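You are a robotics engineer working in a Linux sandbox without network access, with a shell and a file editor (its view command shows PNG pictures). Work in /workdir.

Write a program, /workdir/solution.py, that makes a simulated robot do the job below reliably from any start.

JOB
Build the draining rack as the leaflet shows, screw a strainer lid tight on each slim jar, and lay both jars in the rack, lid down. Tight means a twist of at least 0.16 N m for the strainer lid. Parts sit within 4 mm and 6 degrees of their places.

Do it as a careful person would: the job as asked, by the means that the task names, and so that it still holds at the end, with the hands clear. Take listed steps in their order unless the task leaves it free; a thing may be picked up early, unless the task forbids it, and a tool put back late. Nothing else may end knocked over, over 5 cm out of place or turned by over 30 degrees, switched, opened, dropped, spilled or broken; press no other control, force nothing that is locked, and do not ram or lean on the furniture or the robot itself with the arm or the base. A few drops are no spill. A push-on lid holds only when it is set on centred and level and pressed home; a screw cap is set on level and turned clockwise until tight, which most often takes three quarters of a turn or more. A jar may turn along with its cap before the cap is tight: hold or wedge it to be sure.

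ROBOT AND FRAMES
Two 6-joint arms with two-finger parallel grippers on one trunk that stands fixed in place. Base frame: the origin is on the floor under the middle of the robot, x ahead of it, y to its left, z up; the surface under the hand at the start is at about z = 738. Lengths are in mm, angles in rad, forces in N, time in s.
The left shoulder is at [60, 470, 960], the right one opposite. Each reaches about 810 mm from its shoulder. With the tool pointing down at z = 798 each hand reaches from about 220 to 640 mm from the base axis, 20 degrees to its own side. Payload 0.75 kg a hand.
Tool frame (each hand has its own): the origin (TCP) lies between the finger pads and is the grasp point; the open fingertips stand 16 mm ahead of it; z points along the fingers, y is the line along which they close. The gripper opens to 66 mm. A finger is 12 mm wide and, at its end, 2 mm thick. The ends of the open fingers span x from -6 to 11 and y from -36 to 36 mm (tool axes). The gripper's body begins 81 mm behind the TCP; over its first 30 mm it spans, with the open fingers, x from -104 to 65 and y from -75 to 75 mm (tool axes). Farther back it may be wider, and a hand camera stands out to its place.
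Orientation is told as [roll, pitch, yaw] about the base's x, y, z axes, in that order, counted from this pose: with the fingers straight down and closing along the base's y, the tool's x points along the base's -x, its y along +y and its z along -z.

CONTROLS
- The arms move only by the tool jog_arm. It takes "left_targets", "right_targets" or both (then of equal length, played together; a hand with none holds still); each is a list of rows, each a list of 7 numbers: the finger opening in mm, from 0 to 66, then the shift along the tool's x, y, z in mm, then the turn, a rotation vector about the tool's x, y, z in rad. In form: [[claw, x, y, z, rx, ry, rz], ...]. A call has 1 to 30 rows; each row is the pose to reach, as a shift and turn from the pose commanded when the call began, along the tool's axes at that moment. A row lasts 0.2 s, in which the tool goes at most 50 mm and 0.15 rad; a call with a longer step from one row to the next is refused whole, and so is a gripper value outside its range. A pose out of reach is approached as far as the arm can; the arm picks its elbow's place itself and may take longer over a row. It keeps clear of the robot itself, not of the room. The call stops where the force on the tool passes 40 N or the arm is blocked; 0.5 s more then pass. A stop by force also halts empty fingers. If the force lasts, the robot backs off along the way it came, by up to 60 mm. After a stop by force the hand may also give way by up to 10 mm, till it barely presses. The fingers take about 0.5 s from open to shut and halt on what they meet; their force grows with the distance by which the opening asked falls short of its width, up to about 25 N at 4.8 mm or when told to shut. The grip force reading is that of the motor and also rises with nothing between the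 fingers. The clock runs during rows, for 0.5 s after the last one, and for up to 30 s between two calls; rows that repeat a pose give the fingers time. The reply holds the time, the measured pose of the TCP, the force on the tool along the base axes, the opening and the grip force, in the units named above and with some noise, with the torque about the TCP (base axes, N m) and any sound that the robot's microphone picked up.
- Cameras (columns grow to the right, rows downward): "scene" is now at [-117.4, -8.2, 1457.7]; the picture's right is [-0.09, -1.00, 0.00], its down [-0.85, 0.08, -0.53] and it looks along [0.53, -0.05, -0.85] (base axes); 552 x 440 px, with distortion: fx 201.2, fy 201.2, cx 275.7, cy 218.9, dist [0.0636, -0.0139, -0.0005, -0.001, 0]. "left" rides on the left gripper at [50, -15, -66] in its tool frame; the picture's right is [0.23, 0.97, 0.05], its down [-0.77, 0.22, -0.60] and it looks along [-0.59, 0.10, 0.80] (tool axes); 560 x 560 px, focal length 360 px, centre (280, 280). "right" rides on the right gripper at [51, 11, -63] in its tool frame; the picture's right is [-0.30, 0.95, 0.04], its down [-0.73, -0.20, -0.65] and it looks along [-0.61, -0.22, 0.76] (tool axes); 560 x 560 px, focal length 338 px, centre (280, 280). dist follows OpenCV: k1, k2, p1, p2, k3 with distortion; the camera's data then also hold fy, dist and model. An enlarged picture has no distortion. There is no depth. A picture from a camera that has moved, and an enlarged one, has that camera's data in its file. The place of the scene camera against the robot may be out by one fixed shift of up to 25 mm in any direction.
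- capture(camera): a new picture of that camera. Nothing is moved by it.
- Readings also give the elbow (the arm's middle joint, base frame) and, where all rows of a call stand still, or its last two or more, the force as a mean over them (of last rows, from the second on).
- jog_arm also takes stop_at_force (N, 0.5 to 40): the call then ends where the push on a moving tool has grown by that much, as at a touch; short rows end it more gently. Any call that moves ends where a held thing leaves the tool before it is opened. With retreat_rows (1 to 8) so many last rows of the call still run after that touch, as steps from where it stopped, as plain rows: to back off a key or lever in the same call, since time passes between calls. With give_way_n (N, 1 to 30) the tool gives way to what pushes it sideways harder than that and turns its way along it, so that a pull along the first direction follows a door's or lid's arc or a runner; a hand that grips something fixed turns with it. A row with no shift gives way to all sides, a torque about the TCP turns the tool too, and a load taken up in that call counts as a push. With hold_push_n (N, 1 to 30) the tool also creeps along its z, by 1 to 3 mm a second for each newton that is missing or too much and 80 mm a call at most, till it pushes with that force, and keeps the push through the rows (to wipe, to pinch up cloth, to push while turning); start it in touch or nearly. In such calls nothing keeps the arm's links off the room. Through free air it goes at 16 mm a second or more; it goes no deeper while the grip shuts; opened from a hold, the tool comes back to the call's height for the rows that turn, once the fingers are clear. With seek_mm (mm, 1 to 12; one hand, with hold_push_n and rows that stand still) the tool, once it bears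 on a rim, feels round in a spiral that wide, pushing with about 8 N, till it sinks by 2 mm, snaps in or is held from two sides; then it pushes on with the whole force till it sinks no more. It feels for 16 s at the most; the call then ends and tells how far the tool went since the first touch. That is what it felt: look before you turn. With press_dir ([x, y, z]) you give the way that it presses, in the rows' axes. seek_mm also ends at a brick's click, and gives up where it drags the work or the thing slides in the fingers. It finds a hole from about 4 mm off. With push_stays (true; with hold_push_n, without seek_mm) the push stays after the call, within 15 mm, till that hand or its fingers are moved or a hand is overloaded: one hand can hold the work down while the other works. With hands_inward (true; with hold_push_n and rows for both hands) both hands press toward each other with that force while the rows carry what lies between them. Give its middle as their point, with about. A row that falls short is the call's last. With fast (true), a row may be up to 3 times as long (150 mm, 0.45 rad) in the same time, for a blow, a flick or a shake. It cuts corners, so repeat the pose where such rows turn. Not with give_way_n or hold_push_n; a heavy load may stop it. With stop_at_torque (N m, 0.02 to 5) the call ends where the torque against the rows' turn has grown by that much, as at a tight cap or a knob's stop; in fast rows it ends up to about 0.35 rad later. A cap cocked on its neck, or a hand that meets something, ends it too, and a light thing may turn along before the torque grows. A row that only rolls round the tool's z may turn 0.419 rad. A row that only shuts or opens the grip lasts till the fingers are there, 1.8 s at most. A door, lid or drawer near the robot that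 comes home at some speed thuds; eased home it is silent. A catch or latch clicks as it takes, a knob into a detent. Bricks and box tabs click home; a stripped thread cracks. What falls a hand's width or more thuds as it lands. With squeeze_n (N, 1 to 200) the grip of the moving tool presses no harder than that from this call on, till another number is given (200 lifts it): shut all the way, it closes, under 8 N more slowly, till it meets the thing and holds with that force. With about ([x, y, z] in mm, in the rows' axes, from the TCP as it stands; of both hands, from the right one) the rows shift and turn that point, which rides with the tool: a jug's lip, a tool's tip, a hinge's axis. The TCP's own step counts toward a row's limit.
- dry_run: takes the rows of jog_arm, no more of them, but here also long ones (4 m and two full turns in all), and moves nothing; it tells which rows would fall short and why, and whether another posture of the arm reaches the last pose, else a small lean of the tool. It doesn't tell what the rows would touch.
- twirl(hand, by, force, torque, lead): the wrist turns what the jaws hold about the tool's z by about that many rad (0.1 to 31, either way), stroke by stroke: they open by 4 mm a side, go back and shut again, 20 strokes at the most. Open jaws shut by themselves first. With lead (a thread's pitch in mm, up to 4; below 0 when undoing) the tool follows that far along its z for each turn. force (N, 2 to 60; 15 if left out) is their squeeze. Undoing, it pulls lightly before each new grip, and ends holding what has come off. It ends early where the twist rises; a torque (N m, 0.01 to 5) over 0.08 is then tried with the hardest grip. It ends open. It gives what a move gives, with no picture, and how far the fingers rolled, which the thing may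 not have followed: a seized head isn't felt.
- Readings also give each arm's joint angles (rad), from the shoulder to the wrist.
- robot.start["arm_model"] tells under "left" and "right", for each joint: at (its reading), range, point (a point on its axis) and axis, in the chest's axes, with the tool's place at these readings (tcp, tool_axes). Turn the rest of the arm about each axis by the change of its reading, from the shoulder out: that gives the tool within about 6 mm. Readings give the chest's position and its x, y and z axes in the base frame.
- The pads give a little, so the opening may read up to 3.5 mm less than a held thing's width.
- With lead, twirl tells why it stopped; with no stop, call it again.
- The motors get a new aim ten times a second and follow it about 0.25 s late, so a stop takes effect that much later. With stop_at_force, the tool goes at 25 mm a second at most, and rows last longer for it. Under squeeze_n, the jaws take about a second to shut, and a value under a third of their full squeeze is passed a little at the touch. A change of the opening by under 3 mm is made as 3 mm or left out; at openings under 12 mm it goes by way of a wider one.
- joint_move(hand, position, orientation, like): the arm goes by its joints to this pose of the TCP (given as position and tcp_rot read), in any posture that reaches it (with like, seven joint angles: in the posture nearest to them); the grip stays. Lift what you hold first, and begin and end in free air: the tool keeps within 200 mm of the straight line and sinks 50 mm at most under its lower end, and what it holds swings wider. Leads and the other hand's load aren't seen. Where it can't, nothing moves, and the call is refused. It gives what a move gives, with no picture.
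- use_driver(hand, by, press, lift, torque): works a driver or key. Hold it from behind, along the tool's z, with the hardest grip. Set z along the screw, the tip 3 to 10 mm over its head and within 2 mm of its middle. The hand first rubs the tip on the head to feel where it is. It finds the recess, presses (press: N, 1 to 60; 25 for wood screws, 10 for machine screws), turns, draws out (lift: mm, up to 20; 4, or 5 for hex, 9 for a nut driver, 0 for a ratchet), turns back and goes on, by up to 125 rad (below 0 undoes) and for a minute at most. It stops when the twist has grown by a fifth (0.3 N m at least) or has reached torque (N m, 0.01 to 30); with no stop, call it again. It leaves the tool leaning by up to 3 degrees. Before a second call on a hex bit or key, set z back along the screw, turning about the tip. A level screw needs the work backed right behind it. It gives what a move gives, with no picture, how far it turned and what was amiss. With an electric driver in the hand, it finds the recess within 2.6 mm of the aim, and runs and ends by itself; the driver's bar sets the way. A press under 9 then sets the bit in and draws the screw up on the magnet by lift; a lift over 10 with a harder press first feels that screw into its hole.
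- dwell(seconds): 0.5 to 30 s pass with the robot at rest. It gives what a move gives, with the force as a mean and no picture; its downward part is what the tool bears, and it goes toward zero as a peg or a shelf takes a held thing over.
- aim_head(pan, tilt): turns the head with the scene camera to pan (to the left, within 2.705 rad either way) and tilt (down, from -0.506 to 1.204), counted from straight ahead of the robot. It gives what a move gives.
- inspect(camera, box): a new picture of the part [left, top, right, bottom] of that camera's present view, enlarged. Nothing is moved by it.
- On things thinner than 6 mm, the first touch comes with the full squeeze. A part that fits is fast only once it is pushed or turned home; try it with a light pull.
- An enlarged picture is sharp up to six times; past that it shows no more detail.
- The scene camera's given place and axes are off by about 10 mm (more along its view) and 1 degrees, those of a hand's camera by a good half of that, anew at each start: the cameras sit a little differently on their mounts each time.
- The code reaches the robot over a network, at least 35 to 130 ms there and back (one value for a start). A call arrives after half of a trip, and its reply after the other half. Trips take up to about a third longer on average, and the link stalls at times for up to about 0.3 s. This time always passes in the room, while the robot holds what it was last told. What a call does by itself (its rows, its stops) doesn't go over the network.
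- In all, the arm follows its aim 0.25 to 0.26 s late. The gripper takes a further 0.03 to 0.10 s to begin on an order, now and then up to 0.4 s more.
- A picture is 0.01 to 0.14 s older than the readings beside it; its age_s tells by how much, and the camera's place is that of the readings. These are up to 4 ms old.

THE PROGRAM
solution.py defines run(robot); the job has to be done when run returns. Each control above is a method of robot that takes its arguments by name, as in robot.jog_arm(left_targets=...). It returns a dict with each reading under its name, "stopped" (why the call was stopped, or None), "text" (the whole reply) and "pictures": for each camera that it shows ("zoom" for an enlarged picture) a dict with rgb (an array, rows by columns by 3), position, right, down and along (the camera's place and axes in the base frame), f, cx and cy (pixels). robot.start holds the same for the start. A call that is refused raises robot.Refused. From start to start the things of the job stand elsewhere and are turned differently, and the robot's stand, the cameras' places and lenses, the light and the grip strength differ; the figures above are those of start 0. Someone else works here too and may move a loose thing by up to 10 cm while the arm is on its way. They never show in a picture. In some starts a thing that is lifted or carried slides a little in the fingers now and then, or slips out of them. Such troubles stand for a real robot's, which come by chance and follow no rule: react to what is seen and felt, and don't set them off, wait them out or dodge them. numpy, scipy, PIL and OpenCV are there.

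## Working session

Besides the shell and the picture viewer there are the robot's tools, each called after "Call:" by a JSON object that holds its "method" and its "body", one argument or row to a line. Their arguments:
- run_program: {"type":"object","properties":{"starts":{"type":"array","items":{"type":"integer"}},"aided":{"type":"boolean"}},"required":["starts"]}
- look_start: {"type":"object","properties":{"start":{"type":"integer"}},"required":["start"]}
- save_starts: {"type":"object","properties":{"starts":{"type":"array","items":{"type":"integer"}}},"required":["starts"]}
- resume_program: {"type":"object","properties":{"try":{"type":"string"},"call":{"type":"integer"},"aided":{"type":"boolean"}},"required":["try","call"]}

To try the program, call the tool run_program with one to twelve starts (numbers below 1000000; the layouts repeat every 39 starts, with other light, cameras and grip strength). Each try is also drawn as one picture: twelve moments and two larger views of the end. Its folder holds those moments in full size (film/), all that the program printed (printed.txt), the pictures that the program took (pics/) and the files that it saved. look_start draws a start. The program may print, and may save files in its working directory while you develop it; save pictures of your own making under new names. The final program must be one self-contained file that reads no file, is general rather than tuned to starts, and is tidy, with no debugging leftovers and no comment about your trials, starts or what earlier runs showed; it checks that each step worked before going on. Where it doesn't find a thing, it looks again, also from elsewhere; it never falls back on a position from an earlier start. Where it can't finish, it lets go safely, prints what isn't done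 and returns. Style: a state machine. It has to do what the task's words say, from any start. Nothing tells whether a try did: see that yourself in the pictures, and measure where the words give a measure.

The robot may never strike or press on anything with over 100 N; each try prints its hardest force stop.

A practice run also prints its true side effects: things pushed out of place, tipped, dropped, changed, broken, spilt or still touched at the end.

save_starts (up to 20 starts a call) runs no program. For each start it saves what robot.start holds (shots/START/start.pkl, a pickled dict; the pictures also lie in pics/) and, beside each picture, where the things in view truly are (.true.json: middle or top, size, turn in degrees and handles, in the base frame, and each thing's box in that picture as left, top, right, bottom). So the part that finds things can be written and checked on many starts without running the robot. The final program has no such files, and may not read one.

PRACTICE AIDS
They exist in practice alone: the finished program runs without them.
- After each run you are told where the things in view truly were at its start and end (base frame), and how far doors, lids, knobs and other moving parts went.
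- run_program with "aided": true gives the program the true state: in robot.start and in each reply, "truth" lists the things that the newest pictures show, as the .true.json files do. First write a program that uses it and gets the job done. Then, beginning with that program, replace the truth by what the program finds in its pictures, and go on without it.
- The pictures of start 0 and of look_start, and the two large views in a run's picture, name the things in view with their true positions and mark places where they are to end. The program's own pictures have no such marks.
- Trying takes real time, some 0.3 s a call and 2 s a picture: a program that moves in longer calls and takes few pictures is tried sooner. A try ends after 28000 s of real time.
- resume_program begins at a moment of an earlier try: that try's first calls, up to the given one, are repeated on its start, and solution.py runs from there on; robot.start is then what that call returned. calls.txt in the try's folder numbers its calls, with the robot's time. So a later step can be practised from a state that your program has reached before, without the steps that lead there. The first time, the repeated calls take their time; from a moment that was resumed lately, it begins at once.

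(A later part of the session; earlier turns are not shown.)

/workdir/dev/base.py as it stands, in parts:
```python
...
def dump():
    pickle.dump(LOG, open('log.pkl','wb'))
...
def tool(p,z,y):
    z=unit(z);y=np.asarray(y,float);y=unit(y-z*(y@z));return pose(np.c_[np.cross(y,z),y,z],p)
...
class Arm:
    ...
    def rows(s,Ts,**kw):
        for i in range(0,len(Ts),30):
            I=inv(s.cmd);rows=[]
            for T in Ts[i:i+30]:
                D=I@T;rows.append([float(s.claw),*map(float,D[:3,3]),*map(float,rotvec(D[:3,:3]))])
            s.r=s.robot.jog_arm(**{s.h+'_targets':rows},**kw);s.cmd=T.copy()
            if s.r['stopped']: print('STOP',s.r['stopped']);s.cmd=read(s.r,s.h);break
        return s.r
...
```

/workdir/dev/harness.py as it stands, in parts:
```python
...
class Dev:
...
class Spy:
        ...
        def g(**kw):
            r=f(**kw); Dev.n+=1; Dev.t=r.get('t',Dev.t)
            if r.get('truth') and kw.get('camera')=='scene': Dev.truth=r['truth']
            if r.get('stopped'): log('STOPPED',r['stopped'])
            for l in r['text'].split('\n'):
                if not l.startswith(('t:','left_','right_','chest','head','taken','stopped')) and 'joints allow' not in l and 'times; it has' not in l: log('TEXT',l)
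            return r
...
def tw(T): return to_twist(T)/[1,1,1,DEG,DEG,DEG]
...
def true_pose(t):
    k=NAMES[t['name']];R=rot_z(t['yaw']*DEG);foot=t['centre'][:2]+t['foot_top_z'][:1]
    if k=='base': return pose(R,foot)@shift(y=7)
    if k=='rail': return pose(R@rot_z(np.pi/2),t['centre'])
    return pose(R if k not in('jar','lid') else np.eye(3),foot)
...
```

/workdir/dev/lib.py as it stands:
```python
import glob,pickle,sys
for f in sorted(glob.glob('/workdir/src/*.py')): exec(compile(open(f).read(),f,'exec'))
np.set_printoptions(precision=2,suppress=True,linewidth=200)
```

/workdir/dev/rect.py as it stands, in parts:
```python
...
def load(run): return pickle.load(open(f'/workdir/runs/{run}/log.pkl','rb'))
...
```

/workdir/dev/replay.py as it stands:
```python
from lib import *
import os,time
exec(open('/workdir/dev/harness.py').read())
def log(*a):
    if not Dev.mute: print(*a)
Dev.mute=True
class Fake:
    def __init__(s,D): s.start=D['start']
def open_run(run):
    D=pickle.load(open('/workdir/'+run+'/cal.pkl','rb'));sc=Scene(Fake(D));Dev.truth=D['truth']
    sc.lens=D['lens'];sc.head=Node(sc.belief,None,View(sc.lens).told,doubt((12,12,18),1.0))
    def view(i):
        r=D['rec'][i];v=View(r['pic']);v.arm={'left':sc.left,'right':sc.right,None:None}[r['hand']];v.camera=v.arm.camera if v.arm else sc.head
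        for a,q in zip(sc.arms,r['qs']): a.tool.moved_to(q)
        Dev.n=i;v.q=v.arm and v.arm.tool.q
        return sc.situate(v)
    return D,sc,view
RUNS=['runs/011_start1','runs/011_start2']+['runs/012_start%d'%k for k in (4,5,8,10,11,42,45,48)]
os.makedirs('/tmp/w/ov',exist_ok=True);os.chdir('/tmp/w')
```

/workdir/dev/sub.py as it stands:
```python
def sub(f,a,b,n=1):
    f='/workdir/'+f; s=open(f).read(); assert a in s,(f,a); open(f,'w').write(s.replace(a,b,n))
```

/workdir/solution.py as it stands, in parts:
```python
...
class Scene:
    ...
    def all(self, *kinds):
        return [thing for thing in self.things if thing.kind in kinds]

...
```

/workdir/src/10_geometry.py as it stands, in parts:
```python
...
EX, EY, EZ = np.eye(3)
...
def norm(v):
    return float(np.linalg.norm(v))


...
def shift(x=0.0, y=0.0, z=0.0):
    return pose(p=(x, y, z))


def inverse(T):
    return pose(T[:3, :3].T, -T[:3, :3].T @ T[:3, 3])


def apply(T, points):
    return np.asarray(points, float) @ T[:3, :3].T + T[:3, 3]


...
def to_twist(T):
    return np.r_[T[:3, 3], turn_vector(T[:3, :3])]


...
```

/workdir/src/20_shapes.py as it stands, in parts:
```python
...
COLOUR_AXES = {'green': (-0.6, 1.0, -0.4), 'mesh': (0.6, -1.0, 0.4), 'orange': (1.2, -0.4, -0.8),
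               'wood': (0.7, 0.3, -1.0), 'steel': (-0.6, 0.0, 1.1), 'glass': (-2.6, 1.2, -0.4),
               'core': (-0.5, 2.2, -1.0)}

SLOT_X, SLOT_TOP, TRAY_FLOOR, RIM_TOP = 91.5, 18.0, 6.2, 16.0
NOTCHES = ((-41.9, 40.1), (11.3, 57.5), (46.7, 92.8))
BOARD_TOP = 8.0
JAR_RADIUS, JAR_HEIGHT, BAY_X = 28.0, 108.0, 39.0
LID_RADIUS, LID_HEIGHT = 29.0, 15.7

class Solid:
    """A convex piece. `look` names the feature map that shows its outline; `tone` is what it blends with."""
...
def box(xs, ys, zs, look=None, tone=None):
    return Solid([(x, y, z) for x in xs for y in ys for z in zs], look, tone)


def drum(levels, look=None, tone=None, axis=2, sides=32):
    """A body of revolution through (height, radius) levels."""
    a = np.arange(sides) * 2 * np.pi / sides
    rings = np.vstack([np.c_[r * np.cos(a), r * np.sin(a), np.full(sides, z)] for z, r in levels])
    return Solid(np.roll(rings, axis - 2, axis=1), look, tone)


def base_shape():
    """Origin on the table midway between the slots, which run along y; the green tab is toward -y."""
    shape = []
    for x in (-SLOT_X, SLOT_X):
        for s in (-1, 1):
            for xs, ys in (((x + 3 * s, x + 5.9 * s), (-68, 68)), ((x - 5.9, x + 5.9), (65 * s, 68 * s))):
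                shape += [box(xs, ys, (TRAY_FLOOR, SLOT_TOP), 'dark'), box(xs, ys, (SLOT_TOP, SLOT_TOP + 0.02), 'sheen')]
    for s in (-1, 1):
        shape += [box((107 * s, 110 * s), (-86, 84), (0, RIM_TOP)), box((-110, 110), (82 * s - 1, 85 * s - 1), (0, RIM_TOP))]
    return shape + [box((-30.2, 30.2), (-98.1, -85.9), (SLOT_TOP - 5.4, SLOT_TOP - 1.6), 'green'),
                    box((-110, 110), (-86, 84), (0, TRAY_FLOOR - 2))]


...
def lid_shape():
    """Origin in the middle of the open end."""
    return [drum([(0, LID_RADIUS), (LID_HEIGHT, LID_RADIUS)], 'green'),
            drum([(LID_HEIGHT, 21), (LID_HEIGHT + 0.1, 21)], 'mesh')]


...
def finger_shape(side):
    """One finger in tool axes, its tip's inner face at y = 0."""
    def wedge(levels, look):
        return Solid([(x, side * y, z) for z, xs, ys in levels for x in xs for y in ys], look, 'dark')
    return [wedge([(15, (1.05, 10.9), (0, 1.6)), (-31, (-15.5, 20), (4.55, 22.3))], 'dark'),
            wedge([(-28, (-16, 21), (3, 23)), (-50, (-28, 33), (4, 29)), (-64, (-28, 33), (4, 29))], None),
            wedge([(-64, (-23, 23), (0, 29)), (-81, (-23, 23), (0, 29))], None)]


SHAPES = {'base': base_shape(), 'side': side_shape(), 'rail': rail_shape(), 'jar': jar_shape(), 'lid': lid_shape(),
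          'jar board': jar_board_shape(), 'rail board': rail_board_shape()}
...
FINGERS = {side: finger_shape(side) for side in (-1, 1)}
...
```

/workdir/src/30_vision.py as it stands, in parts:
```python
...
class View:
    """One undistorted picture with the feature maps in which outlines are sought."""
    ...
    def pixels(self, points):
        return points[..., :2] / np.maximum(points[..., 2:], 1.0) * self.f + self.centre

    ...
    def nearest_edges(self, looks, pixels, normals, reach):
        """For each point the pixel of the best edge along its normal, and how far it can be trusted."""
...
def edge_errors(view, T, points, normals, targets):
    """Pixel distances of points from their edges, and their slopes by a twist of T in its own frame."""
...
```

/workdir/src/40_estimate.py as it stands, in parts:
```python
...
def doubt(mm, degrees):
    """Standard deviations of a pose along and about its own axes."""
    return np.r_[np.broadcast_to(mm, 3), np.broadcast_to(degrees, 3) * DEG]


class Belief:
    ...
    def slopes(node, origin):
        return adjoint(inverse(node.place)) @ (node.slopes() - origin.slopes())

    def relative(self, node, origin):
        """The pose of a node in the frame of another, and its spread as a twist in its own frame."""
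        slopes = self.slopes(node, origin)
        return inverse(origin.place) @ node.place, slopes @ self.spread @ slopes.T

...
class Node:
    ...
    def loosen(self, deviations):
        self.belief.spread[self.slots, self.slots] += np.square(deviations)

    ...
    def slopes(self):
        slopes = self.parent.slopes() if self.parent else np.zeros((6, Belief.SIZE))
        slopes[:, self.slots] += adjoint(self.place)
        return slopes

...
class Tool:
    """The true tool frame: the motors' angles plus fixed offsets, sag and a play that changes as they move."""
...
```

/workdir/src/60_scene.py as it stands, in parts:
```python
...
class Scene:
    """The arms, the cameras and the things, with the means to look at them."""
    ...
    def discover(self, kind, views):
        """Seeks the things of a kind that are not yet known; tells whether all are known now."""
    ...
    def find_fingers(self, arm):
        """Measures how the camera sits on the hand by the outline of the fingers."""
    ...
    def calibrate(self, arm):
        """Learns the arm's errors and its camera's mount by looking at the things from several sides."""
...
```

```bash
cd /workdir/dev && cat > t_cam.py <<'EOF'
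from replay import *
import lib
S=[]
_M=Match
class Match(_M):
    def __init__(s,*a):
        _M.__init__(s,*a)
        if s.quality: S.append(s.surprise)
lib.Match=Match
Dev.quiet=True
dc=float(sys.argv[1])
if len(sys.argv)>2: SHAPES['rail'][0].look=None
_i=View.__init__
def ini(s,p): _i(s,p);s.centre+=dc
View.__init__=ini
E={'left':[],'right':[]}
for run in RUNS:
    D,sc,view=open_run(run);vs=[view(i) for i in range(3)]
    it=iter([4,10,9,8,7,5,6,11,17,16,15,14,12,13]);sc.picture=lambda *a:view(next(it));sc.travel=lambda *a:None
    ok=[sc.discover(kind,vs) for kind in ('lid','jar','rail','base')]
    def ff(arm):
        Scene.find_fingers(sc,arm);arm.c0=arm.camera.T.copy();arm.camera.loosen(doubt(3,.5))
    sc.find_fingers=ff
    for arm in sc.arms:
        S.clear();sc.calibrate(arm);E[arm.hand].append(np.r_[tw(arm.camera.T@inverse(arm.c0)),max(S),np.mean(S),all(ok)])
for h in E: print(sys.argv[1:],h,np.median(E[h],0),np.std(E[h],0))
EOF
(python t_cam.py 0.5 > /tmp/a.txt 2>&1 & python t_cam.py 0 x > /tmp/b.txt 2>&1; wait); cat /tmp/a.txt /tmp/b.txt;(python t_cam.py -0.5 x > /tmp/a.txt 2>&1 & python t_cam.py 0.5 x > /tmp/b.txt 2>&1; wait); cat /tmp/a.txt /tmp/b.txt
```

```text
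['0.5'] left [-1.92 -0.55 -1.39 -0.06 -0.04 -0.07  4.23  1.78  1.  ] [0.31 0.36 1.15 0.16 0.13 0.1  0.88 0.2  0.  ]
['0.5'] right [-1.39 -0.32 -2.64 -0.08 -0.01  0.01  3.04  1.39  1.  ] [0.47 0.31 1.89 0.12 0.1  0.04 0.65 0.17 0.  ]
['0', 'x'] left [-2.    0.01 -1.89  0.   -0.04 -0.09  5.12  1.93  1.  ] [0.35 0.36 1.44 0.15 0.12 0.12 0.92 0.29 0.  ]
['0', 'x'] right [-1.41 -0.2  -3.3  -0.08 -0.02  0.02  3.22  1.43  1.  ] [0.51 0.35 2.11 0.12 0.09 0.04 0.56 0.16 0.  ]
['-0.5', 'x'] left [-2.   -0.05 -1.95  0.03 -0.03 -0.07  5.02  1.96  1.  ] [0.34 0.35 1.31 0.16 0.11 0.1  0.8  0.27 0.  ]
['-0.5', 'x'] right [-1.42 -0.2  -3.52 -0.08 -0.01  0.03  3.23  1.43  1.  ] [0.52 0.36 2.15 0.11 0.09 0.05 0.46 0.16 0.  ]
['0.5', 'x'] left [-1.94  0.04 -1.83 -0.01 -0.06 -0.11  5.11  1.94  1.  ] [0.33 0.37 1.35 0.15 0.13 0.13 0.92 0.3  0.  ]
['0.5', 'x'] right [-1.43 -0.23 -3.28 -0.08 -0.02  0.02  3.31  1.43  1.  ] [0.5  0.34 2.13 0.12 0.09 0.04 0.59 0.18 0.  ]
```

```bash
cd /workdir && sed -i 's/wedge(\[(15, (1.05, 10.9), (0, 1.6)), (-31, (-15.5, 20), (4.55, 22.3))\]/wedge([(15, (-0.55, 9.3), (0, 1.6)), (-31, (-17.1, 18.4), (4.55, 22.3))]/' src/20_shapes.py && cd dev && cat > ba.py <<'EOF'
from replay import *
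Dev.quiet=True
sg=np.sign
def radial(p,ax): r=p.copy();r[:,ax]=0;return r/np.linalg.norm(r,axis=1,keepdims=True)
def F(m,v): return np.asarray(m,float)[:,None]*v
PAR={'base':lambda p,l:{'slotx':F((l!='green')*sg(p[:,0]),EX),'slotlen':F((l!='green')*p[:,1]/68,EY),'top':F((l!='green')*(p[:,2]-TRAY_FLOOR)/(SLOT_TOP-TRAY_FLOOR),EZ),'floor':F((l!='green')*(SLOT_TOP-p[:,2])/(SLOT_TOP-TRAY_FLOOR),EZ),
   'taby':F(l=='green',EY),'tabz':F(l=='green',EZ),'tabw':F((l=='green')*p[:,0]/30,EX),'wall':F((l!='green')*(p[:,0]-sg(p[:,0])*SLOT_X)/5.9,EX)},
 'rail':lambda p,l:{'in':F((l=='dark')*(abs(p[:,0])<30)*sg(p[:,0]),EX),'out':F((l=='dark')*(abs(abs(p[:,0])-60)<20)*sg(p[:,0]),EX),'cap':F((l=='dark')*(abs(p[:,0])>90)*sg(p[:,0]),EX),'r':F(l=='dark',radial(p,0)),'rodz':F(l=='steel',EZ),'capz':F((l=='dark')*(abs(p[:,0])>90),EZ)},
 'lid':lambda p,l:{'r':F(l=='green',radial(p,2)),'h':F((l=='green')*p[:,2]/16,EZ),'mr':F(l=='mesh',radial(p,2)),'mz':F(l=='mesh',EZ)},
 'jar':lambda p,l:{'r':F(l=='glass',radial(p,2)),'top':F(p[:,2]>107,EZ),'cr':F(l=='core',radial(p,2)),'cz':F(l=='core',EZ),'sh':F((p[:,2]>85)*(p[:,2]<95),EZ),'bot':F(p[:,2]<5,EZ)},
 'f':lambda p,l:{'x':F(l==l,EX),'z':F(l==l,EZ),'y':F(sg(p[:,1]),EY),'y0':F(l==l,EY)}}
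names=[k+'.'+n for k in PAR for n in PAR[k](np.ones((1,3)),np.array(['a']))]+['hand.f','scene.f'];NP=len(names)
out=[]
for run in RUNS[int(sys.argv[1]):int(sys.argv[2])]:
    D,sc,view=open_run(run);vs=[view(i) for i in range(3)]
    P0=np.diag(sc.belief.spread).copy()
    it=iter([4,10,9,8,7,5,6,11,17,16,15,14,12,13]);sc.picture=lambda *a:view(next(it));sc.travel=lambda *a:None
    ok=[sc.discover(kind,vs) for kind in ('lid','jar','rail','base')]
    for arm in sc.arms: sc.calibrate(arm);arm.tool.errors[2]=0
    N=160+NP+3;A=np.zeros((N,N));b=np.zeros(N);mu=np.zeros(160)
    for th in sc.things:
        d=RESTING[th.kind].copy();d[:2]=50;d[5]=.1
        if th.kind!='rail' or '45' not in run: d[2]=.2;d[3:5]=.002;mu[th.slots[2]]={'base':0,'rail':27}.get(th.kind,8)-th.T[2,3];mu[th.slots[3:5]]=np.cross(EZ,th.T[2,:3])[:2]
        P0[th.slots]=d**2
    for arm in sc.arms: mu[arm.tool.slots]=-arm.tool.errors.ravel();mu[arm.camera.slots]=to_twist(inverse(arm.camera.T)@arm.mount);P0[arm.tool.slots[12:]]=0
    A[:160,:160]=np.diag(1/(P0+1e-12));b[:160]=mu/(P0+1e-12)*(P0>0);A[-3:,-3:]=np.eye(3)
    for i in range(18):
        v=view(i);rows=[]
        if i==3: continue
        for th in ([v.arm.tool] if i in(4,11) else sc.things):
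            guess,spread=sc.belief.relative(th,v.camera);back=inverse(v.camera.place)
            if i in(4,11): k='f';m=Match(v,[Solid(s.corners+[0,side*v.arm.width/2,0],s.look,s.tone) for side in(-1,1) for s in FINGERS[side]],guess,spread+np.diag(doubt(1,.1)**2))
            else:
                if v.arm and norm(guess[:3,3])>480: continue
                k=th.kind;m=Match(v,th.shape,guess,spread+np.diag(doubt(1,.1)**2),v.robot+[(o.shape,back@o.place) for o in sc.things if o is not th])
            if m.quality<.55: continue
            o=m.outline;px=v.pixels(apply(m.T,o.points));tg,tr=v.nearest_edges(o.looks,px,o.normals,2.5)
            e,S=edge_errors(v,guess,o.points,o.normals,tg);e0=edge_errors(v,m.T,o.points,o.normals,tg)[0]
            w=np.sqrt(tr/(1+(e0/1.5)**2)**2*min(1,40/len(o)))/.5
            J=np.zeros((len(o),N));sl=sc.belief.slopes(th,v.camera);J[:,:160]=S@sl
            for n,d in PAR[k](o.points,o.looks).items(): J[:,160+names.index(k+'.'+n)]=(S[:,:3]*d).sum(1)
            fs=((px-v.size/2)*o.normals).sum(1)*.01
            J[:,160+names.index('hand.f' if v.arm else 'scene.f')]=fs;J[:,N-3+[sc.left,sc.right,None].index(v.arm)]=fs
            pl=J[:,v.arm.tool.slots[12:]]*Tool.PLAY*.4 if v.arm else np.zeros((len(o),6))
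            G=np.array([o.looks==l for l in list(COLOUR_AXES)+['dark','sheen']]).T*.25
            rows.append((J*w[:,None],np.c_[pl,G]*w[:,None],-e*w))
        if not rows: continue
        J,G,e=[np.concatenate(x) for x in zip(*rows)];K=np.linalg.inv(G.T@G+np.eye(G.shape[1]))
        A+=J.T@J-J.T@G@K@G.T@J;b+=J.T@e-J.T@G@K@G.T@e
    out.append((A,b,names))
pickle.dump(out,open('/tmp/ba%s.pkl'%sys.argv[1],'wb'))
EOF
cat > ba2.py <<'EOF'
import pickle,numpy as np
np.set_printoptions(precision=2,suppress=True,linewidth=200)
R=pickle.load(open('/tmp/ba0.pkl','rb'))+pickle.load(open('/tmp/ba5.pkl','rb'));names=R[0][2];NP=len(names);s=np.arange(160,160+NP);o=np.setdiff1d(np.arange(163+NP),s)
H=[];g=[]
for A,b,_ in R:
    X=np.linalg.solve(A[np.ix_(o,o)],A[np.ix_(o,s)]);H.append(A[np.ix_(s,s)]-A[np.ix_(s,o)]@X);g.append(b[s]-X.T@b[o])
P=np.eye(NP)/4;C=np.linalg.inv(sum(H)+P);x=C@sum(g)
each=np.array([x+np.linalg.solve(h+P,k-h@x) for h,k in zip(H,g)])
print('; '.join('%s %.2f±%.2f(%.2f)'%a for a in zip(names,x,np.sqrt(np.diag(C)),each.std(0))))
print(np.array([np.linalg.solve(A[np.ix_(o,o)],b[o]-A[np.ix_(o,s)]@x)[-3:] for A,b,_ in R]).T)
EOF
(python ba.py 0 5 & python ba.py 5 10; wait); python ba2.py
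```

```text
base.slotx -1.32±0.05(0.13); base.slotlen -0.71±0.05(0.05); base.top 1.11±0.10(0.31); base.floor 0.21±0.10(0.27); base.taby 1.04±0.07(0.19); base.tabz 0.48±0.12(0.35); base.tabw -0.29±0.08(0.10); base.wall -0.11±0.01(0.02); rail.in -0.00±0.02(0.03); rail.out -0.02±0.03(0.10); rail.cap -0.01±0.05(0.16); rail.r -0.07±0.02(0.02); rail.rodz -0.61±0.03(0.21); rail.capz -0.02±0.04(0.10); lid.r -0.37±0.03(0.08); lid.h -0.02±0.07(0.26); lid.mr 0.17±0.03(0.08); lid.mz -0.58±0.05(0.24); jar.r -0.18±0.02(0.08); jar.top -0.57±0.10(0.32); jar.cr 0.00±0.03(0.05); jar.cz -0.43±0.09(0.32); jar.sh -0.16±0.13(0.37); jar.bot -0.16±0.10(0.29); f.x -0.64±0.15(0.40); f.z 0.94±0.50(1.06); f.y -0.08±0.09(0.17); f.y0 -0.11±0.07(0.24); hand.f 0.03±0.23(0.15); scene.f -0.01±0.31(0.02)
[[ 0.13  0.02 -0.33  0.31  0.39 -0.01 -0.04 -0.15  0.17 -0.06]
 [ 0.37  0.07 -0.41  0.07  0.05 -0.2  -0.09 -0.18  0.03 -0.14]
 [ 0.04  0.   -0.04  0.02  0.   -0.02 -0.01 -0.    0.02 -0.  ]]
```

```bash
cd /workdir && python - <<'EOF'
import sys; sys.path.insert(0,'dev')
from sub import sub
f='src/20_shapes.py'
sub(f,'91.5, 18.0, 6.2, 16.0','90.0, 19.3, 6.5, 17.0')
sub(f,'(((x + 3 * s, x + 5.9 * s), (-68, 68)), ((x - 5.9, x + 5.9), (65 * s, 68 * s)))','(((x + 3 * s, x + 5.8 * s), (-67.3, 67.3)), ((x - 5.8, x + 5.8), (64.5 * s, 67.3 * s)))')
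sub(f,'(-86, 84), (0, RIM_TOP)), box((-110, 110), (82 * s - 1, 85 * s - 1)','(-85, 85), (0, RIM_TOP)), box((-110, 110), (82 * s, 85 * s)')
sub(f,'(-30.2, 30.2), (-98.1, -85.9), (SLOT_TOP - 5.4, SLOT_TOP - 1.6)','(-30, 30), (-97, -84.9), (13.2, RIM_TOP)')
sub(f,'(-86, 84), (0, TRAY_FLOOR - 2)','(-85, 85), (0, TRAY_FLOOR - 2)')
sub(f,'(15, (-0.55, 9.3), (0, 1.6)), (-31, (-17.1, 18.4), (4.55, 22.3))','(16, (-1.2, 8.7), (0, 1.6)), (-30, (-17.7, 17.8), (4.5, 22.2))')
sub(f,'(-28, (-16, 21), (3, 23)), (-50, (-28, 33), (4, 29)), (-64, (-28, 33), (4, 29))','(-27, (-18.5, 18.5), (3, 23)), (-49, (-30, 30), (4, 29)), (-64, (-30, 30), (4, 29))')
sub(f,"drum([(0, LID_RADIUS), (LID_HEIGHT, LID_RADIUS)], 'green')","drum([(0, 28.3), (0.6, LID_RADIUS), (LID_HEIGHT - 0.8, LID_RADIUS), (LID_HEIGHT, 28)], 'green')")
sub(f,"drum([(LID_HEIGHT, 21), (LID_HEIGHT + 0.1, 21)], 'mesh')","drum([(LID_HEIGHT - 0.4, 21.1), (LID_HEIGHT - 0.3, 21.1)], 'mesh')")
sub(f,"29.0, 15.7","28.9, 15.9")
sub(f,"28.0, 108.0, 39.0","27.9, 107.7, 39.0")
sub('dev/harness.py','shift(y=7)','shift(y=6)')
EOF
cd dev;(python ba.py 0 5 & python ba.py 5 10; wait); python ba2.py;(python t_det.py 0 5 > /tmp/a.txt 2>&1 & python t_det.py 5 10 > /tmp/b.txt 2>&1; wait); cat /tmp/a.txt /tmp/b.txt
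```

```text
base.slotx 0.02±0.05(0.23); base.slotlen -0.02±0.05(0.20); base.top 0.76±0.09(1.08); base.floor 0.62±0.10(1.11); base.taby 0.08±0.07(0.15); base.tabz 0.55±0.12(0.99); base.tabw -0.02±0.08(0.14); base.wall -0.04±0.01(0.04); rail.in -0.00±0.02(0.04); rail.out -0.03±0.03(0.10); rail.cap -0.04±0.05(0.16); rail.r -0.08±0.02(0.07); rail.rodz -0.60±0.04(0.23); rail.capz 0.03±0.04(0.16); lid.r -0.28±0.03(0.09); lid.h 0.98±0.07(0.28); lid.mr 0.06±0.03(0.08); lid.mz 0.09±0.05(0.21); jar.r -0.04±0.02(0.13); jar.top -0.06±0.10(0.23); jar.cr 0.04±0.03(0.07); jar.cz -0.11±0.09(0.22); jar.sh 0.24±0.12(0.29); jar.bot 0.19±0.09(0.28); f.x -0.25±0.15(0.48); f.z 0.39±0.50(0.98); f.y 0.05±0.09(0.19); f.y0 -0.06±0.07(0.26); hand.f -0.08±0.23(0.45); scene.f -0.01±0.31(0.04)
[[ 0.22  0.13 -0.31  0.47  0.22  0.09  0.03 -2.33  0.21  0.05]
 [ 0.53  0.18 -0.11  0.16  0.11  0.12 -0.01 -0.18  0.24  0.14]
 [ 0.05  0.01 -0.04  0.03  0.01 -0.01  0.01 -0.08  0.03 -0.01]]
runs/011_start1 [True, True, True, True, False, True, True] 15s table 0.2
   l(-10 -1 -0 -0°) l(-9 -0 -0 -0°) j(-9 -3 -1 -0°) j(-8 -2 -1 0°) r(-3 -2 -1 -0°) r(-3 0 -0 -0°) r(-3 -1 -0 -1°) b(-6 -1 -0 -0°) s(-12 -2 1 -0°) r(-3 -1 -3 -0°) j(-10 -1 0 180°)
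   sbase:88 lbase:64,83,74,69 rbase:63,79,59,57
runs/011_start2 True 15s table -0.8
   l(-8 -5 -1 -0°) l(-7 -5 -1 0°) j(-6 -5 -1 -0°) j(-7 -6 -2 -0°) r(-2 -5 -1 -0°) r(-2 -5 -1 -0°) r(-2 -5 -1 -0°) b(-5 -4 -1 -1°) s(-8 -6 0 -1°) s(-8 -6 -1 -0°) r(-1 -5 -4 -0°) j(-7 -5 -1 179°)
   sbase:95 lbase:74,78,82,72,63 rbase:82,79,82,63
runs/012_start4 True 18s table 2.8
   l(2 3 3 0°) l(3 3 3 0°) j(1 4 3 -0°) j(3 3 3 0°) r(-3 3 2 0°) r(-2 3 2 0°) r(-2 4 2 0°) b(0 3 2 0°) s(3 1 2 0°) s(4 2 3 0°) r(-1 3 -0 0°) j(3 4 3 180°)
   sbase:96 lbase:88,89,91,82,85 rbase:72,72,74,66,70
runs/012_start5 True 17s table -1.3
   l(2 1 -1 -0°) l(2 1 -1 -0°) j(2 1 -2 -0°) j(3 0 -2 -0°) r(3 1 -2 0°) r(3 1 -2 -0°) r(3 1 -1 0°) b(3 1 -2 -0°) s(2 -1 -3 -0°) s(3 -2 -1 0°) r(4 1 -4 0°) j(2 0 -1 -180°)
   sbase:94 lbase:76,83,78,71,74 rbase:84,77,77,64
runs/012_start8 [True, True, True, True, False, True, True] 16s table 1.8
   l(0 1 2 0°) l(1 1 2 -0°) j(0 1 1 0°) j(1 2 1 0°) r(-1 1 1 0°) r(-1 2 1 0°) r(-1 1 0 0°) b(-0 2 1 1°) s(2 0 1 -1°) j(1 1 2 180°)
   sbase:96 lbase:79,80,84,79,95 rbase:84,77,81,72,69
runs/012_start10 True 17s table 0.9
   l(5 1 1 0°) l(5 0 1 0°) j(5 1 0 -0°) j(6 1 0 -0°) r(4 2 1 -0°) r(4 1 -0 -0°) r(5 1 0 0°) b(5 1 1 1°) s(6 0 0 -1°) s(5 -1 9 0°) r(5 2 -2 -0°) j(5 1 1 -180°)
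   sbase:91 lbase:69,75,79,67,73 rbase:75,82,85,68,81
runs/012_start11 True 18s table 0.7
   l(4 -1 1 0°) l(4 -1 1 0°) j(4 -1 0 0°) j(4 -1 0 -0°) r(3 -1 0 0°) r(4 -0 -0 0°) r(3 -0 0 0°) b(4 -1 0 0°) s(4 -1 -1 0°) s(5 -2 3 -0°) r(5 -0 -2 0°)
   sbase:77 lbase:80,85,78,72 rbase:82,87,83,62
runs/012_start42 True 16s table -0.4
   l(-0 -4 -0 -0°) l(-1 -3 -1 -0°) j(-1 -5 -1 -0°) j(0 -5 -1 0°) r(16 -1 -14 1°) r(16 -0 -14 1°) r(2 -5 1 -1°) b(1 -4 -1 -0°) s(-1 -6 -1 -0°) s(-1 -6 -2 -0°) r(5 -4 -3 -0°) j(-1 -4 -1 179°)
   sbase:88 lbase:63,56,49!5,25!4 llid:80!5,12 lrail:45!4,36,35,44,30,69!6,71!7,28!5,61,54!4,49!5,63,62!5,72!6 ljar:69,23,39!4,35!4,20!4 rbase:75,86,79,65,86 rrail:48!5,58
runs/012_start45 True 17s table 1.5
   l(-2 -2 1 0°) l(-1 -2 1 0°) j(-1 -3 1 -0°) j(-1 -3 1 -0°) r(-1 -2 1 -0°) r(-1 -2 1 21°) r(-1 -2 1 19°) b(-2 -2 1 -0°) s(-0 -4 0 -0°) s(-1 -5 10 -1°) r(-1 -2 -2 -0°) j(-1 -2 1 179°)
   sbase:87 lbase:82,90,78,73 rbase:84,90,85,73
runs/012_start48 True 16s table -1.5
   l(-2 -4 -2 0°) l(-3 -4 -2 0°) j(-2 -5 -3 0°) j(-2 -5 -2 -0°) r(1 -5 -1 -0°) r(0 -4 -0 -0°) r(1 -4 -1 -0°) b(-1 -5 -2 -1°) s(-4 -6 7 -0°) s(-4 -5 -1 -1°) r(2 -4 -5 -0°) j(-4 -4 -1 180°)
   sbase:87 lbase:77,85,78,68,80 rbase:69,69,58,63
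```

```bash
cd /workdir && ls && wc -l src/* dev/*
```

```text
__pycache__
build.sh
dev
mont.py
pics
runs
shots
show.py
solution.py
src
start0
tab.py
    92 src/10_geometry.py
   130 src/20_shapes.py
   224 src/30_vision.py
   118 src/35_search.py
   210 src/40_estimate.py
   171 src/50_arm.py
   190 src/60_scene.py
    51 dev/ba.py
    10 dev/ba2.py
    72 dev/base.py
    19 dev/bl.py
    20 dev/cal1.py
    30 dev/cal2.py
     9 dev/cal3.py
    26 dev/common.py
    19 dev/e1.py
    35 dev/e2.py
    23 dev/e3.py
    31 dev/e4.py
    40 dev/e5.py
    28 dev/e6.py
    25 dev/e7.py
    18 dev/e8.py
    13 dev/e9.py
    36 dev/fing.py
    52 dev/harness.py
    20 dev/kin_test.py
     3 dev/lib.py
     2 dev/off.py
    15 dev/rect.py
    19 dev/replay.py
    57 dev/shapes0.py
    49 dev/shp.py
     2 dev/sub.py
    26 dev/t_cam.py
    27 dev/t_det.py
    10 dev/t_show.py
  1922 total
```

```bash
cd /workdir && cat src/10_geometry.py src/20_shapes.py
```

```text
import cv2
import numpy as np
from scipy.spatial import ConvexHull
from scipy.spatial.transform import Rotation

# ---------------------------------------------------------------- geometry

EX, EY, EZ = np.eye(3)
DOWN = np.diag([-1.0, 1.0, -1.0])
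DEG = np.pi / 180


def rot_x(a):
    c, s = np.cos(a), np.sin(a)
    return np.array([[1.0, 0, 0], [0, c, -s], [0, s, c]])


def rot_y(a):
    c, s = np.cos(a), np.sin(a)
    return np.array([[c, 0, s], [0, 1.0, 0], [-s, 0, c]])


def rot_z(a):
    c, s = np.cos(a), np.sin(a)
    return np.array([[c, -s, 0], [s, c, 0], [0, 0, 1.0]])


def turn(vector):
    return cv2.Rodrigues(np.array(vector, float))[0]


def turn_vector(R):
    return Rotation.from_matrix(R).as_rotvec()


def norm(v):
    return float(np.linalg.norm(v))


def unit(v):
    return np.asarray(v, float) / max(norm(v), 1e-9)


def wrap(angle):
    return (angle + np.pi) % (2 * np.pi) - np.pi


def heading(v):
    return float(np.arctan2(v[1], v[0]))


def angle_between(a, b):
    return float(np.arccos(np.clip(unit(a) @ unit(b), -1, 1)))


def pose(R=np.eye(3), p=(0, 0, 0)):
    T = np.eye(4)
    T[:3, :3], T[:3, 3] = R, p
    return T


def shift(x=0.0, y=0.0, z=0.0):
    return pose(p=(x, y, z))


def inverse(T):
    return pose(T[:3, :3].T, -T[:3, :3].T @ T[:3, 3])


def apply(T, points):
    return np.asarray(points, float) @ T[:3, :3].T + T[:3, 3]


def from_twist(t):
    return pose(turn(t[3:]), t[:3])


def to_twist(T):
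    return np.r_[T[:3, 3], turn_vector(T[:3, :3])]


def blend(A, B, share):
    return A @ from_twist(to_twist(inverse(A) @ B) * share)


def frame(origin, z, y):
    """The pose with this z axis whose y axis is nearest to the given one."""
    z = unit(z)
    y = unit(y - z * (np.asarray(y) @ z))
    return pose(np.c_[np.cross(y, z), y, z], origin)


# ---------------------------------------------------------------- shapes of the parts (mm)

COLOUR_AXES = {'green': (-0.6, 1.0, -0.4), 'mesh': (0.6, -1.0, 0.4), 'orange': (1.2, -0.4, -0.8),
               'wood': (0.7, 0.3, -1.0), 'steel': (-0.6, 0.0, 1.1), 'glass': (-2.6, 1.2, -0.4),
               'core': (-0.5, 2.2, -1.0)}

SLOT_X, SLOT_TOP, TRAY_FLOOR, RIM_TOP = 90.0, 19.3, 6.5, 17.0
NOTCHES = ((-41.9, 40.1), (11.3, 57.5), (46.7, 92.8))
BOARD_TOP = 8.0
JAR_RADIUS, JAR_HEIGHT, BAY_X = 27.9, 107.7, 39.0
LID_RADIUS, LID_HEIGHT = 28.9, 15.9


class Solid:
    """A convex piece. `look` names the feature map that shows its outline; `tone` is what it blends with."""

    def __init__(self, corners, look=None, tone=None):
        self.corners = np.asarray(corners, float)
        self.planes = np.unique(np.round(ConvexHull(self.corners).equations, 5), axis=0)
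        self.centre = (self.corners.min(axis=0) + self.corners.max(axis=0)) / 2
        self.radius = np.linalg.norm(self.corners - self.centre, axis=1).max()
        self.look, self.tone = look, tone or look

    def gaps(self, T, points):
        """About how far points lie outside the piece when it has the pose T."""
        return (apply(inverse(T), points) @ self.planes[:, :3].T + self.planes[:, 3]).max(axis=-1)


def cloud(shape, spacing):
    """Points strewn over the surface of a shape."""
    points = []
    for solid in shape:
        for a, b, c in solid.corners[ConvexHull(solid.corners).simplices]:
            n = int(max(norm(a - b), norm(b - c), norm(c - a)) / spacing) + 1
            points += [a + ((b - a) * i + (c - a) * j) / n for i in range(n + 1) for j in range(n + 1 - i)]
    points = np.vstack([solid.corners for solid in shape] + [points])
    return points[np.unique(np.round(points / spacing), axis=0, return_index=True)[1]]


def box(xs, ys, zs, look=None, tone=None):
    return Solid([(x, y, z) for x in xs for y in ys for z in zs], look, tone)


def drum(levels, look=None, tone=None, axis=2, sides=32):
    """A body of revolution through (height, radius) levels."""
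    a = np.arange(sides) * 2 * np.pi / sides
    rings = np.vstack([np.c_[r * np.cos(a), r * np.sin(a), np.full(sides, z)] for z, r in levels])
    return Solid(np.roll(rings, axis - 2, axis=1), look, tone)


def base_shape():
    """Origin on the table midway between the slots, which run along y; the green tab is toward -y."""
    shape = []
    for x in (-SLOT_X, SLOT_X):
        for s in (-1, 1):
            for xs, ys in (((x + 3 * s, x + 5.8 * s), (-67.3, 67.3)), ((x - 5.8, x + 5.8), (64.5 * s, 67.3 * s))):
                shape += [box(xs, ys, (TRAY_FLOOR, SLOT_TOP), 'dark'), box(xs, ys, (SLOT_TOP, SLOT_TOP + 0.02), 'sheen')]
    for s in (-1, 1):
        shape += [box((107 * s, 110 * s), (-85, 85), (0, RIM_TOP)), box((-110, 110), (82 * s, 85 * s), (0, RIM_TOP))]
    return shape + [box((-30, 30), (-97, -84.9), (13.2, RIM_TOP), 'green'),
                    box((-110, 110), (-85, 85), (0, TRAY_FLOOR - 2))]


def side_shape():
    """Origin in the middle of the foot edge; y runs toward the high end."""
    (y1, z1), (y2, z2), (y3, z3) = NOTCHES
    r, ear, cut = 5.6, 10.0, 2.8
    tops = [[(-64, z1 + ear - cut), (cut - 64, z1 + ear), (y1 - r - cut, z1 + ear), (y1 - r, z1 + ear - cut)],
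            [(y1 + r, z1 + 7.2), (y2 - 13.2, z2 + ear), (y2 - r - cut, z2 + ear), (y2 - r, z2 + ear - cut)],
            [(y2 + r, z2 + 6.9), (y3 - 13.3, z3 + ear), (y3 - r - cut, z3 + ear), (y3 - r, z3 + ear - cut)],
            [(y3 + r, z3 + ear - cut), (y3 + r + cut, z3 + ear), (64 - cut, z3 + ear), (64, z3 + ear - cut)]]
    for y, z in NOTCHES:
        arc = [(y - r, z - 1.5), (y - 2.4, z - 5.2), (y + 2.4, z - 5.2), (y + r, z - 1.5)]
        tops += [arc[i:i + 2] for i in range(3)]
    return [Solid([(x, y, z) for x in (-2.5, 2.5) for y, z in top + [(top[0][0], 0), (top[-1][0], 0)]], 'orange')
            for top in tops]


def rail_shape():
    """Origin in the middle; x runs along the rod."""
    rings = [(x, 10.9) for x in (-61.5, -16.5, 16.5, 61.5)] + [(-98.5, 7.9), (98.5, 7.9)]
    return [drum([(-95.5, 5), (95.5, 5)], 'steel', axis=0, sides=20)] + [
        drum([(x - 3, r - 0.8), (x - 2.2, r), (x + 2.2, r), (x + 3, r - 0.8)], 'dark', axis=0, sides=20) for x, r in rings]


def jar_shape():
    """Origin in the middle of the bottom."""
    return [drum([(0, 24.3), (4, JAR_RADIUS), (86.3, JAR_RADIUS), (94, 24.4)], 'glass'),
            drum([(94, 24.4), (JAR_HEIGHT, 24.4)], 'glass'), drum([(70.3, 15.9), (70.4, 15.9)], 'core')]


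def lid_shape():
    """Origin in the middle of the open end."""
    return [drum([(0, 28.3), (0.6, LID_RADIUS), (LID_HEIGHT - 0.8, LID_RADIUS), (LID_HEIGHT, 28)], 'green'),
            drum([(LID_HEIGHT - 0.4, 21.1), (LID_HEIGHT - 0.3, 21.1)], 'mesh')]


def jar_board_shape():
    holders = [box((x - 6, x + 6), (-68, 68), (BOARD_TOP, 22), tone='wood') for x in (70, 115)]
    return [box((-132.5, 132.5), (-85, 85), (0, BOARD_TOP), 'wood')] + holders


def rail_board_shape():
    bars = [box((x - 4, x + 4), (-70, 70), (BOARD_TOP, 22), tone='wood') for x in (-85, 85)]
    return [box((-117.5, 117.5), (-85, 85), (0, BOARD_TOP), 'wood')] + bars


def finger_shape(side):
    """One finger in tool axes, its tip's inner face at y = 0."""
    def wedge(levels, look):
        return Solid([(x, side * y, z) for z, xs, ys in levels for x in xs for y in ys], look, 'dark')
    return [wedge([(16, (-1.2, 8.7), (0, 1.6)), (-30, (-17.7, 17.8), (4.5, 22.2))], 'dark'),
            wedge([(-27, (-18.5, 18.5), (3, 23)), (-49, (-30, 30), (4, 29)), (-64, (-30, 30), (4, 29))], None),
            wedge([(-64, (-23, 23), (0, 29)), (-81, (-23, 23), (0, 29))], None)]


SHAPES = {'base': base_shape(), 'side': side_shape(), 'rail': rail_shape(), 'jar': jar_shape(), 'lid': lid_shape(),
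          'jar board': jar_board_shape(), 'rail board': rail_board_shape()}
ROUND = ('jar', 'lid')
FINGERS = {side: finger_shape(side) for side in (-1, 1)}
HAND = [box((-30, 34), (-76, 76), (-108, -80), tone='dark'), box((35, 69), (-30, 30), (-90, -58), tone='camera'),
        box((-42, 32), (-32, 32), (-225, -108), tone='dark'), box((-114, -42), (-25, 25), (-160, -95), tone='dark')]
FOREARM = [box((-30, 30), (-35, 35), (-20, 320), tone='dark')]
PLATFORM = [box((-400, 182), (-720, 720), (772, 836), tone='dark')]
CLOUDS = {kind: cloud(shape, 9) for kind, shape in SHAPES.items()}
HULLS = {kind: Solid(np.vstack([solid.corners for solid in shape])) for kind, shape in SHAPES.items()}
FINGER_CLOUDS = {side: cloud(shape, 7) for side, shape in FINGERS.items()}
HAND_CLOUD, FOREARM_CLOUD = cloud(HAND, 16), cloud(FOREARM, 30)
```

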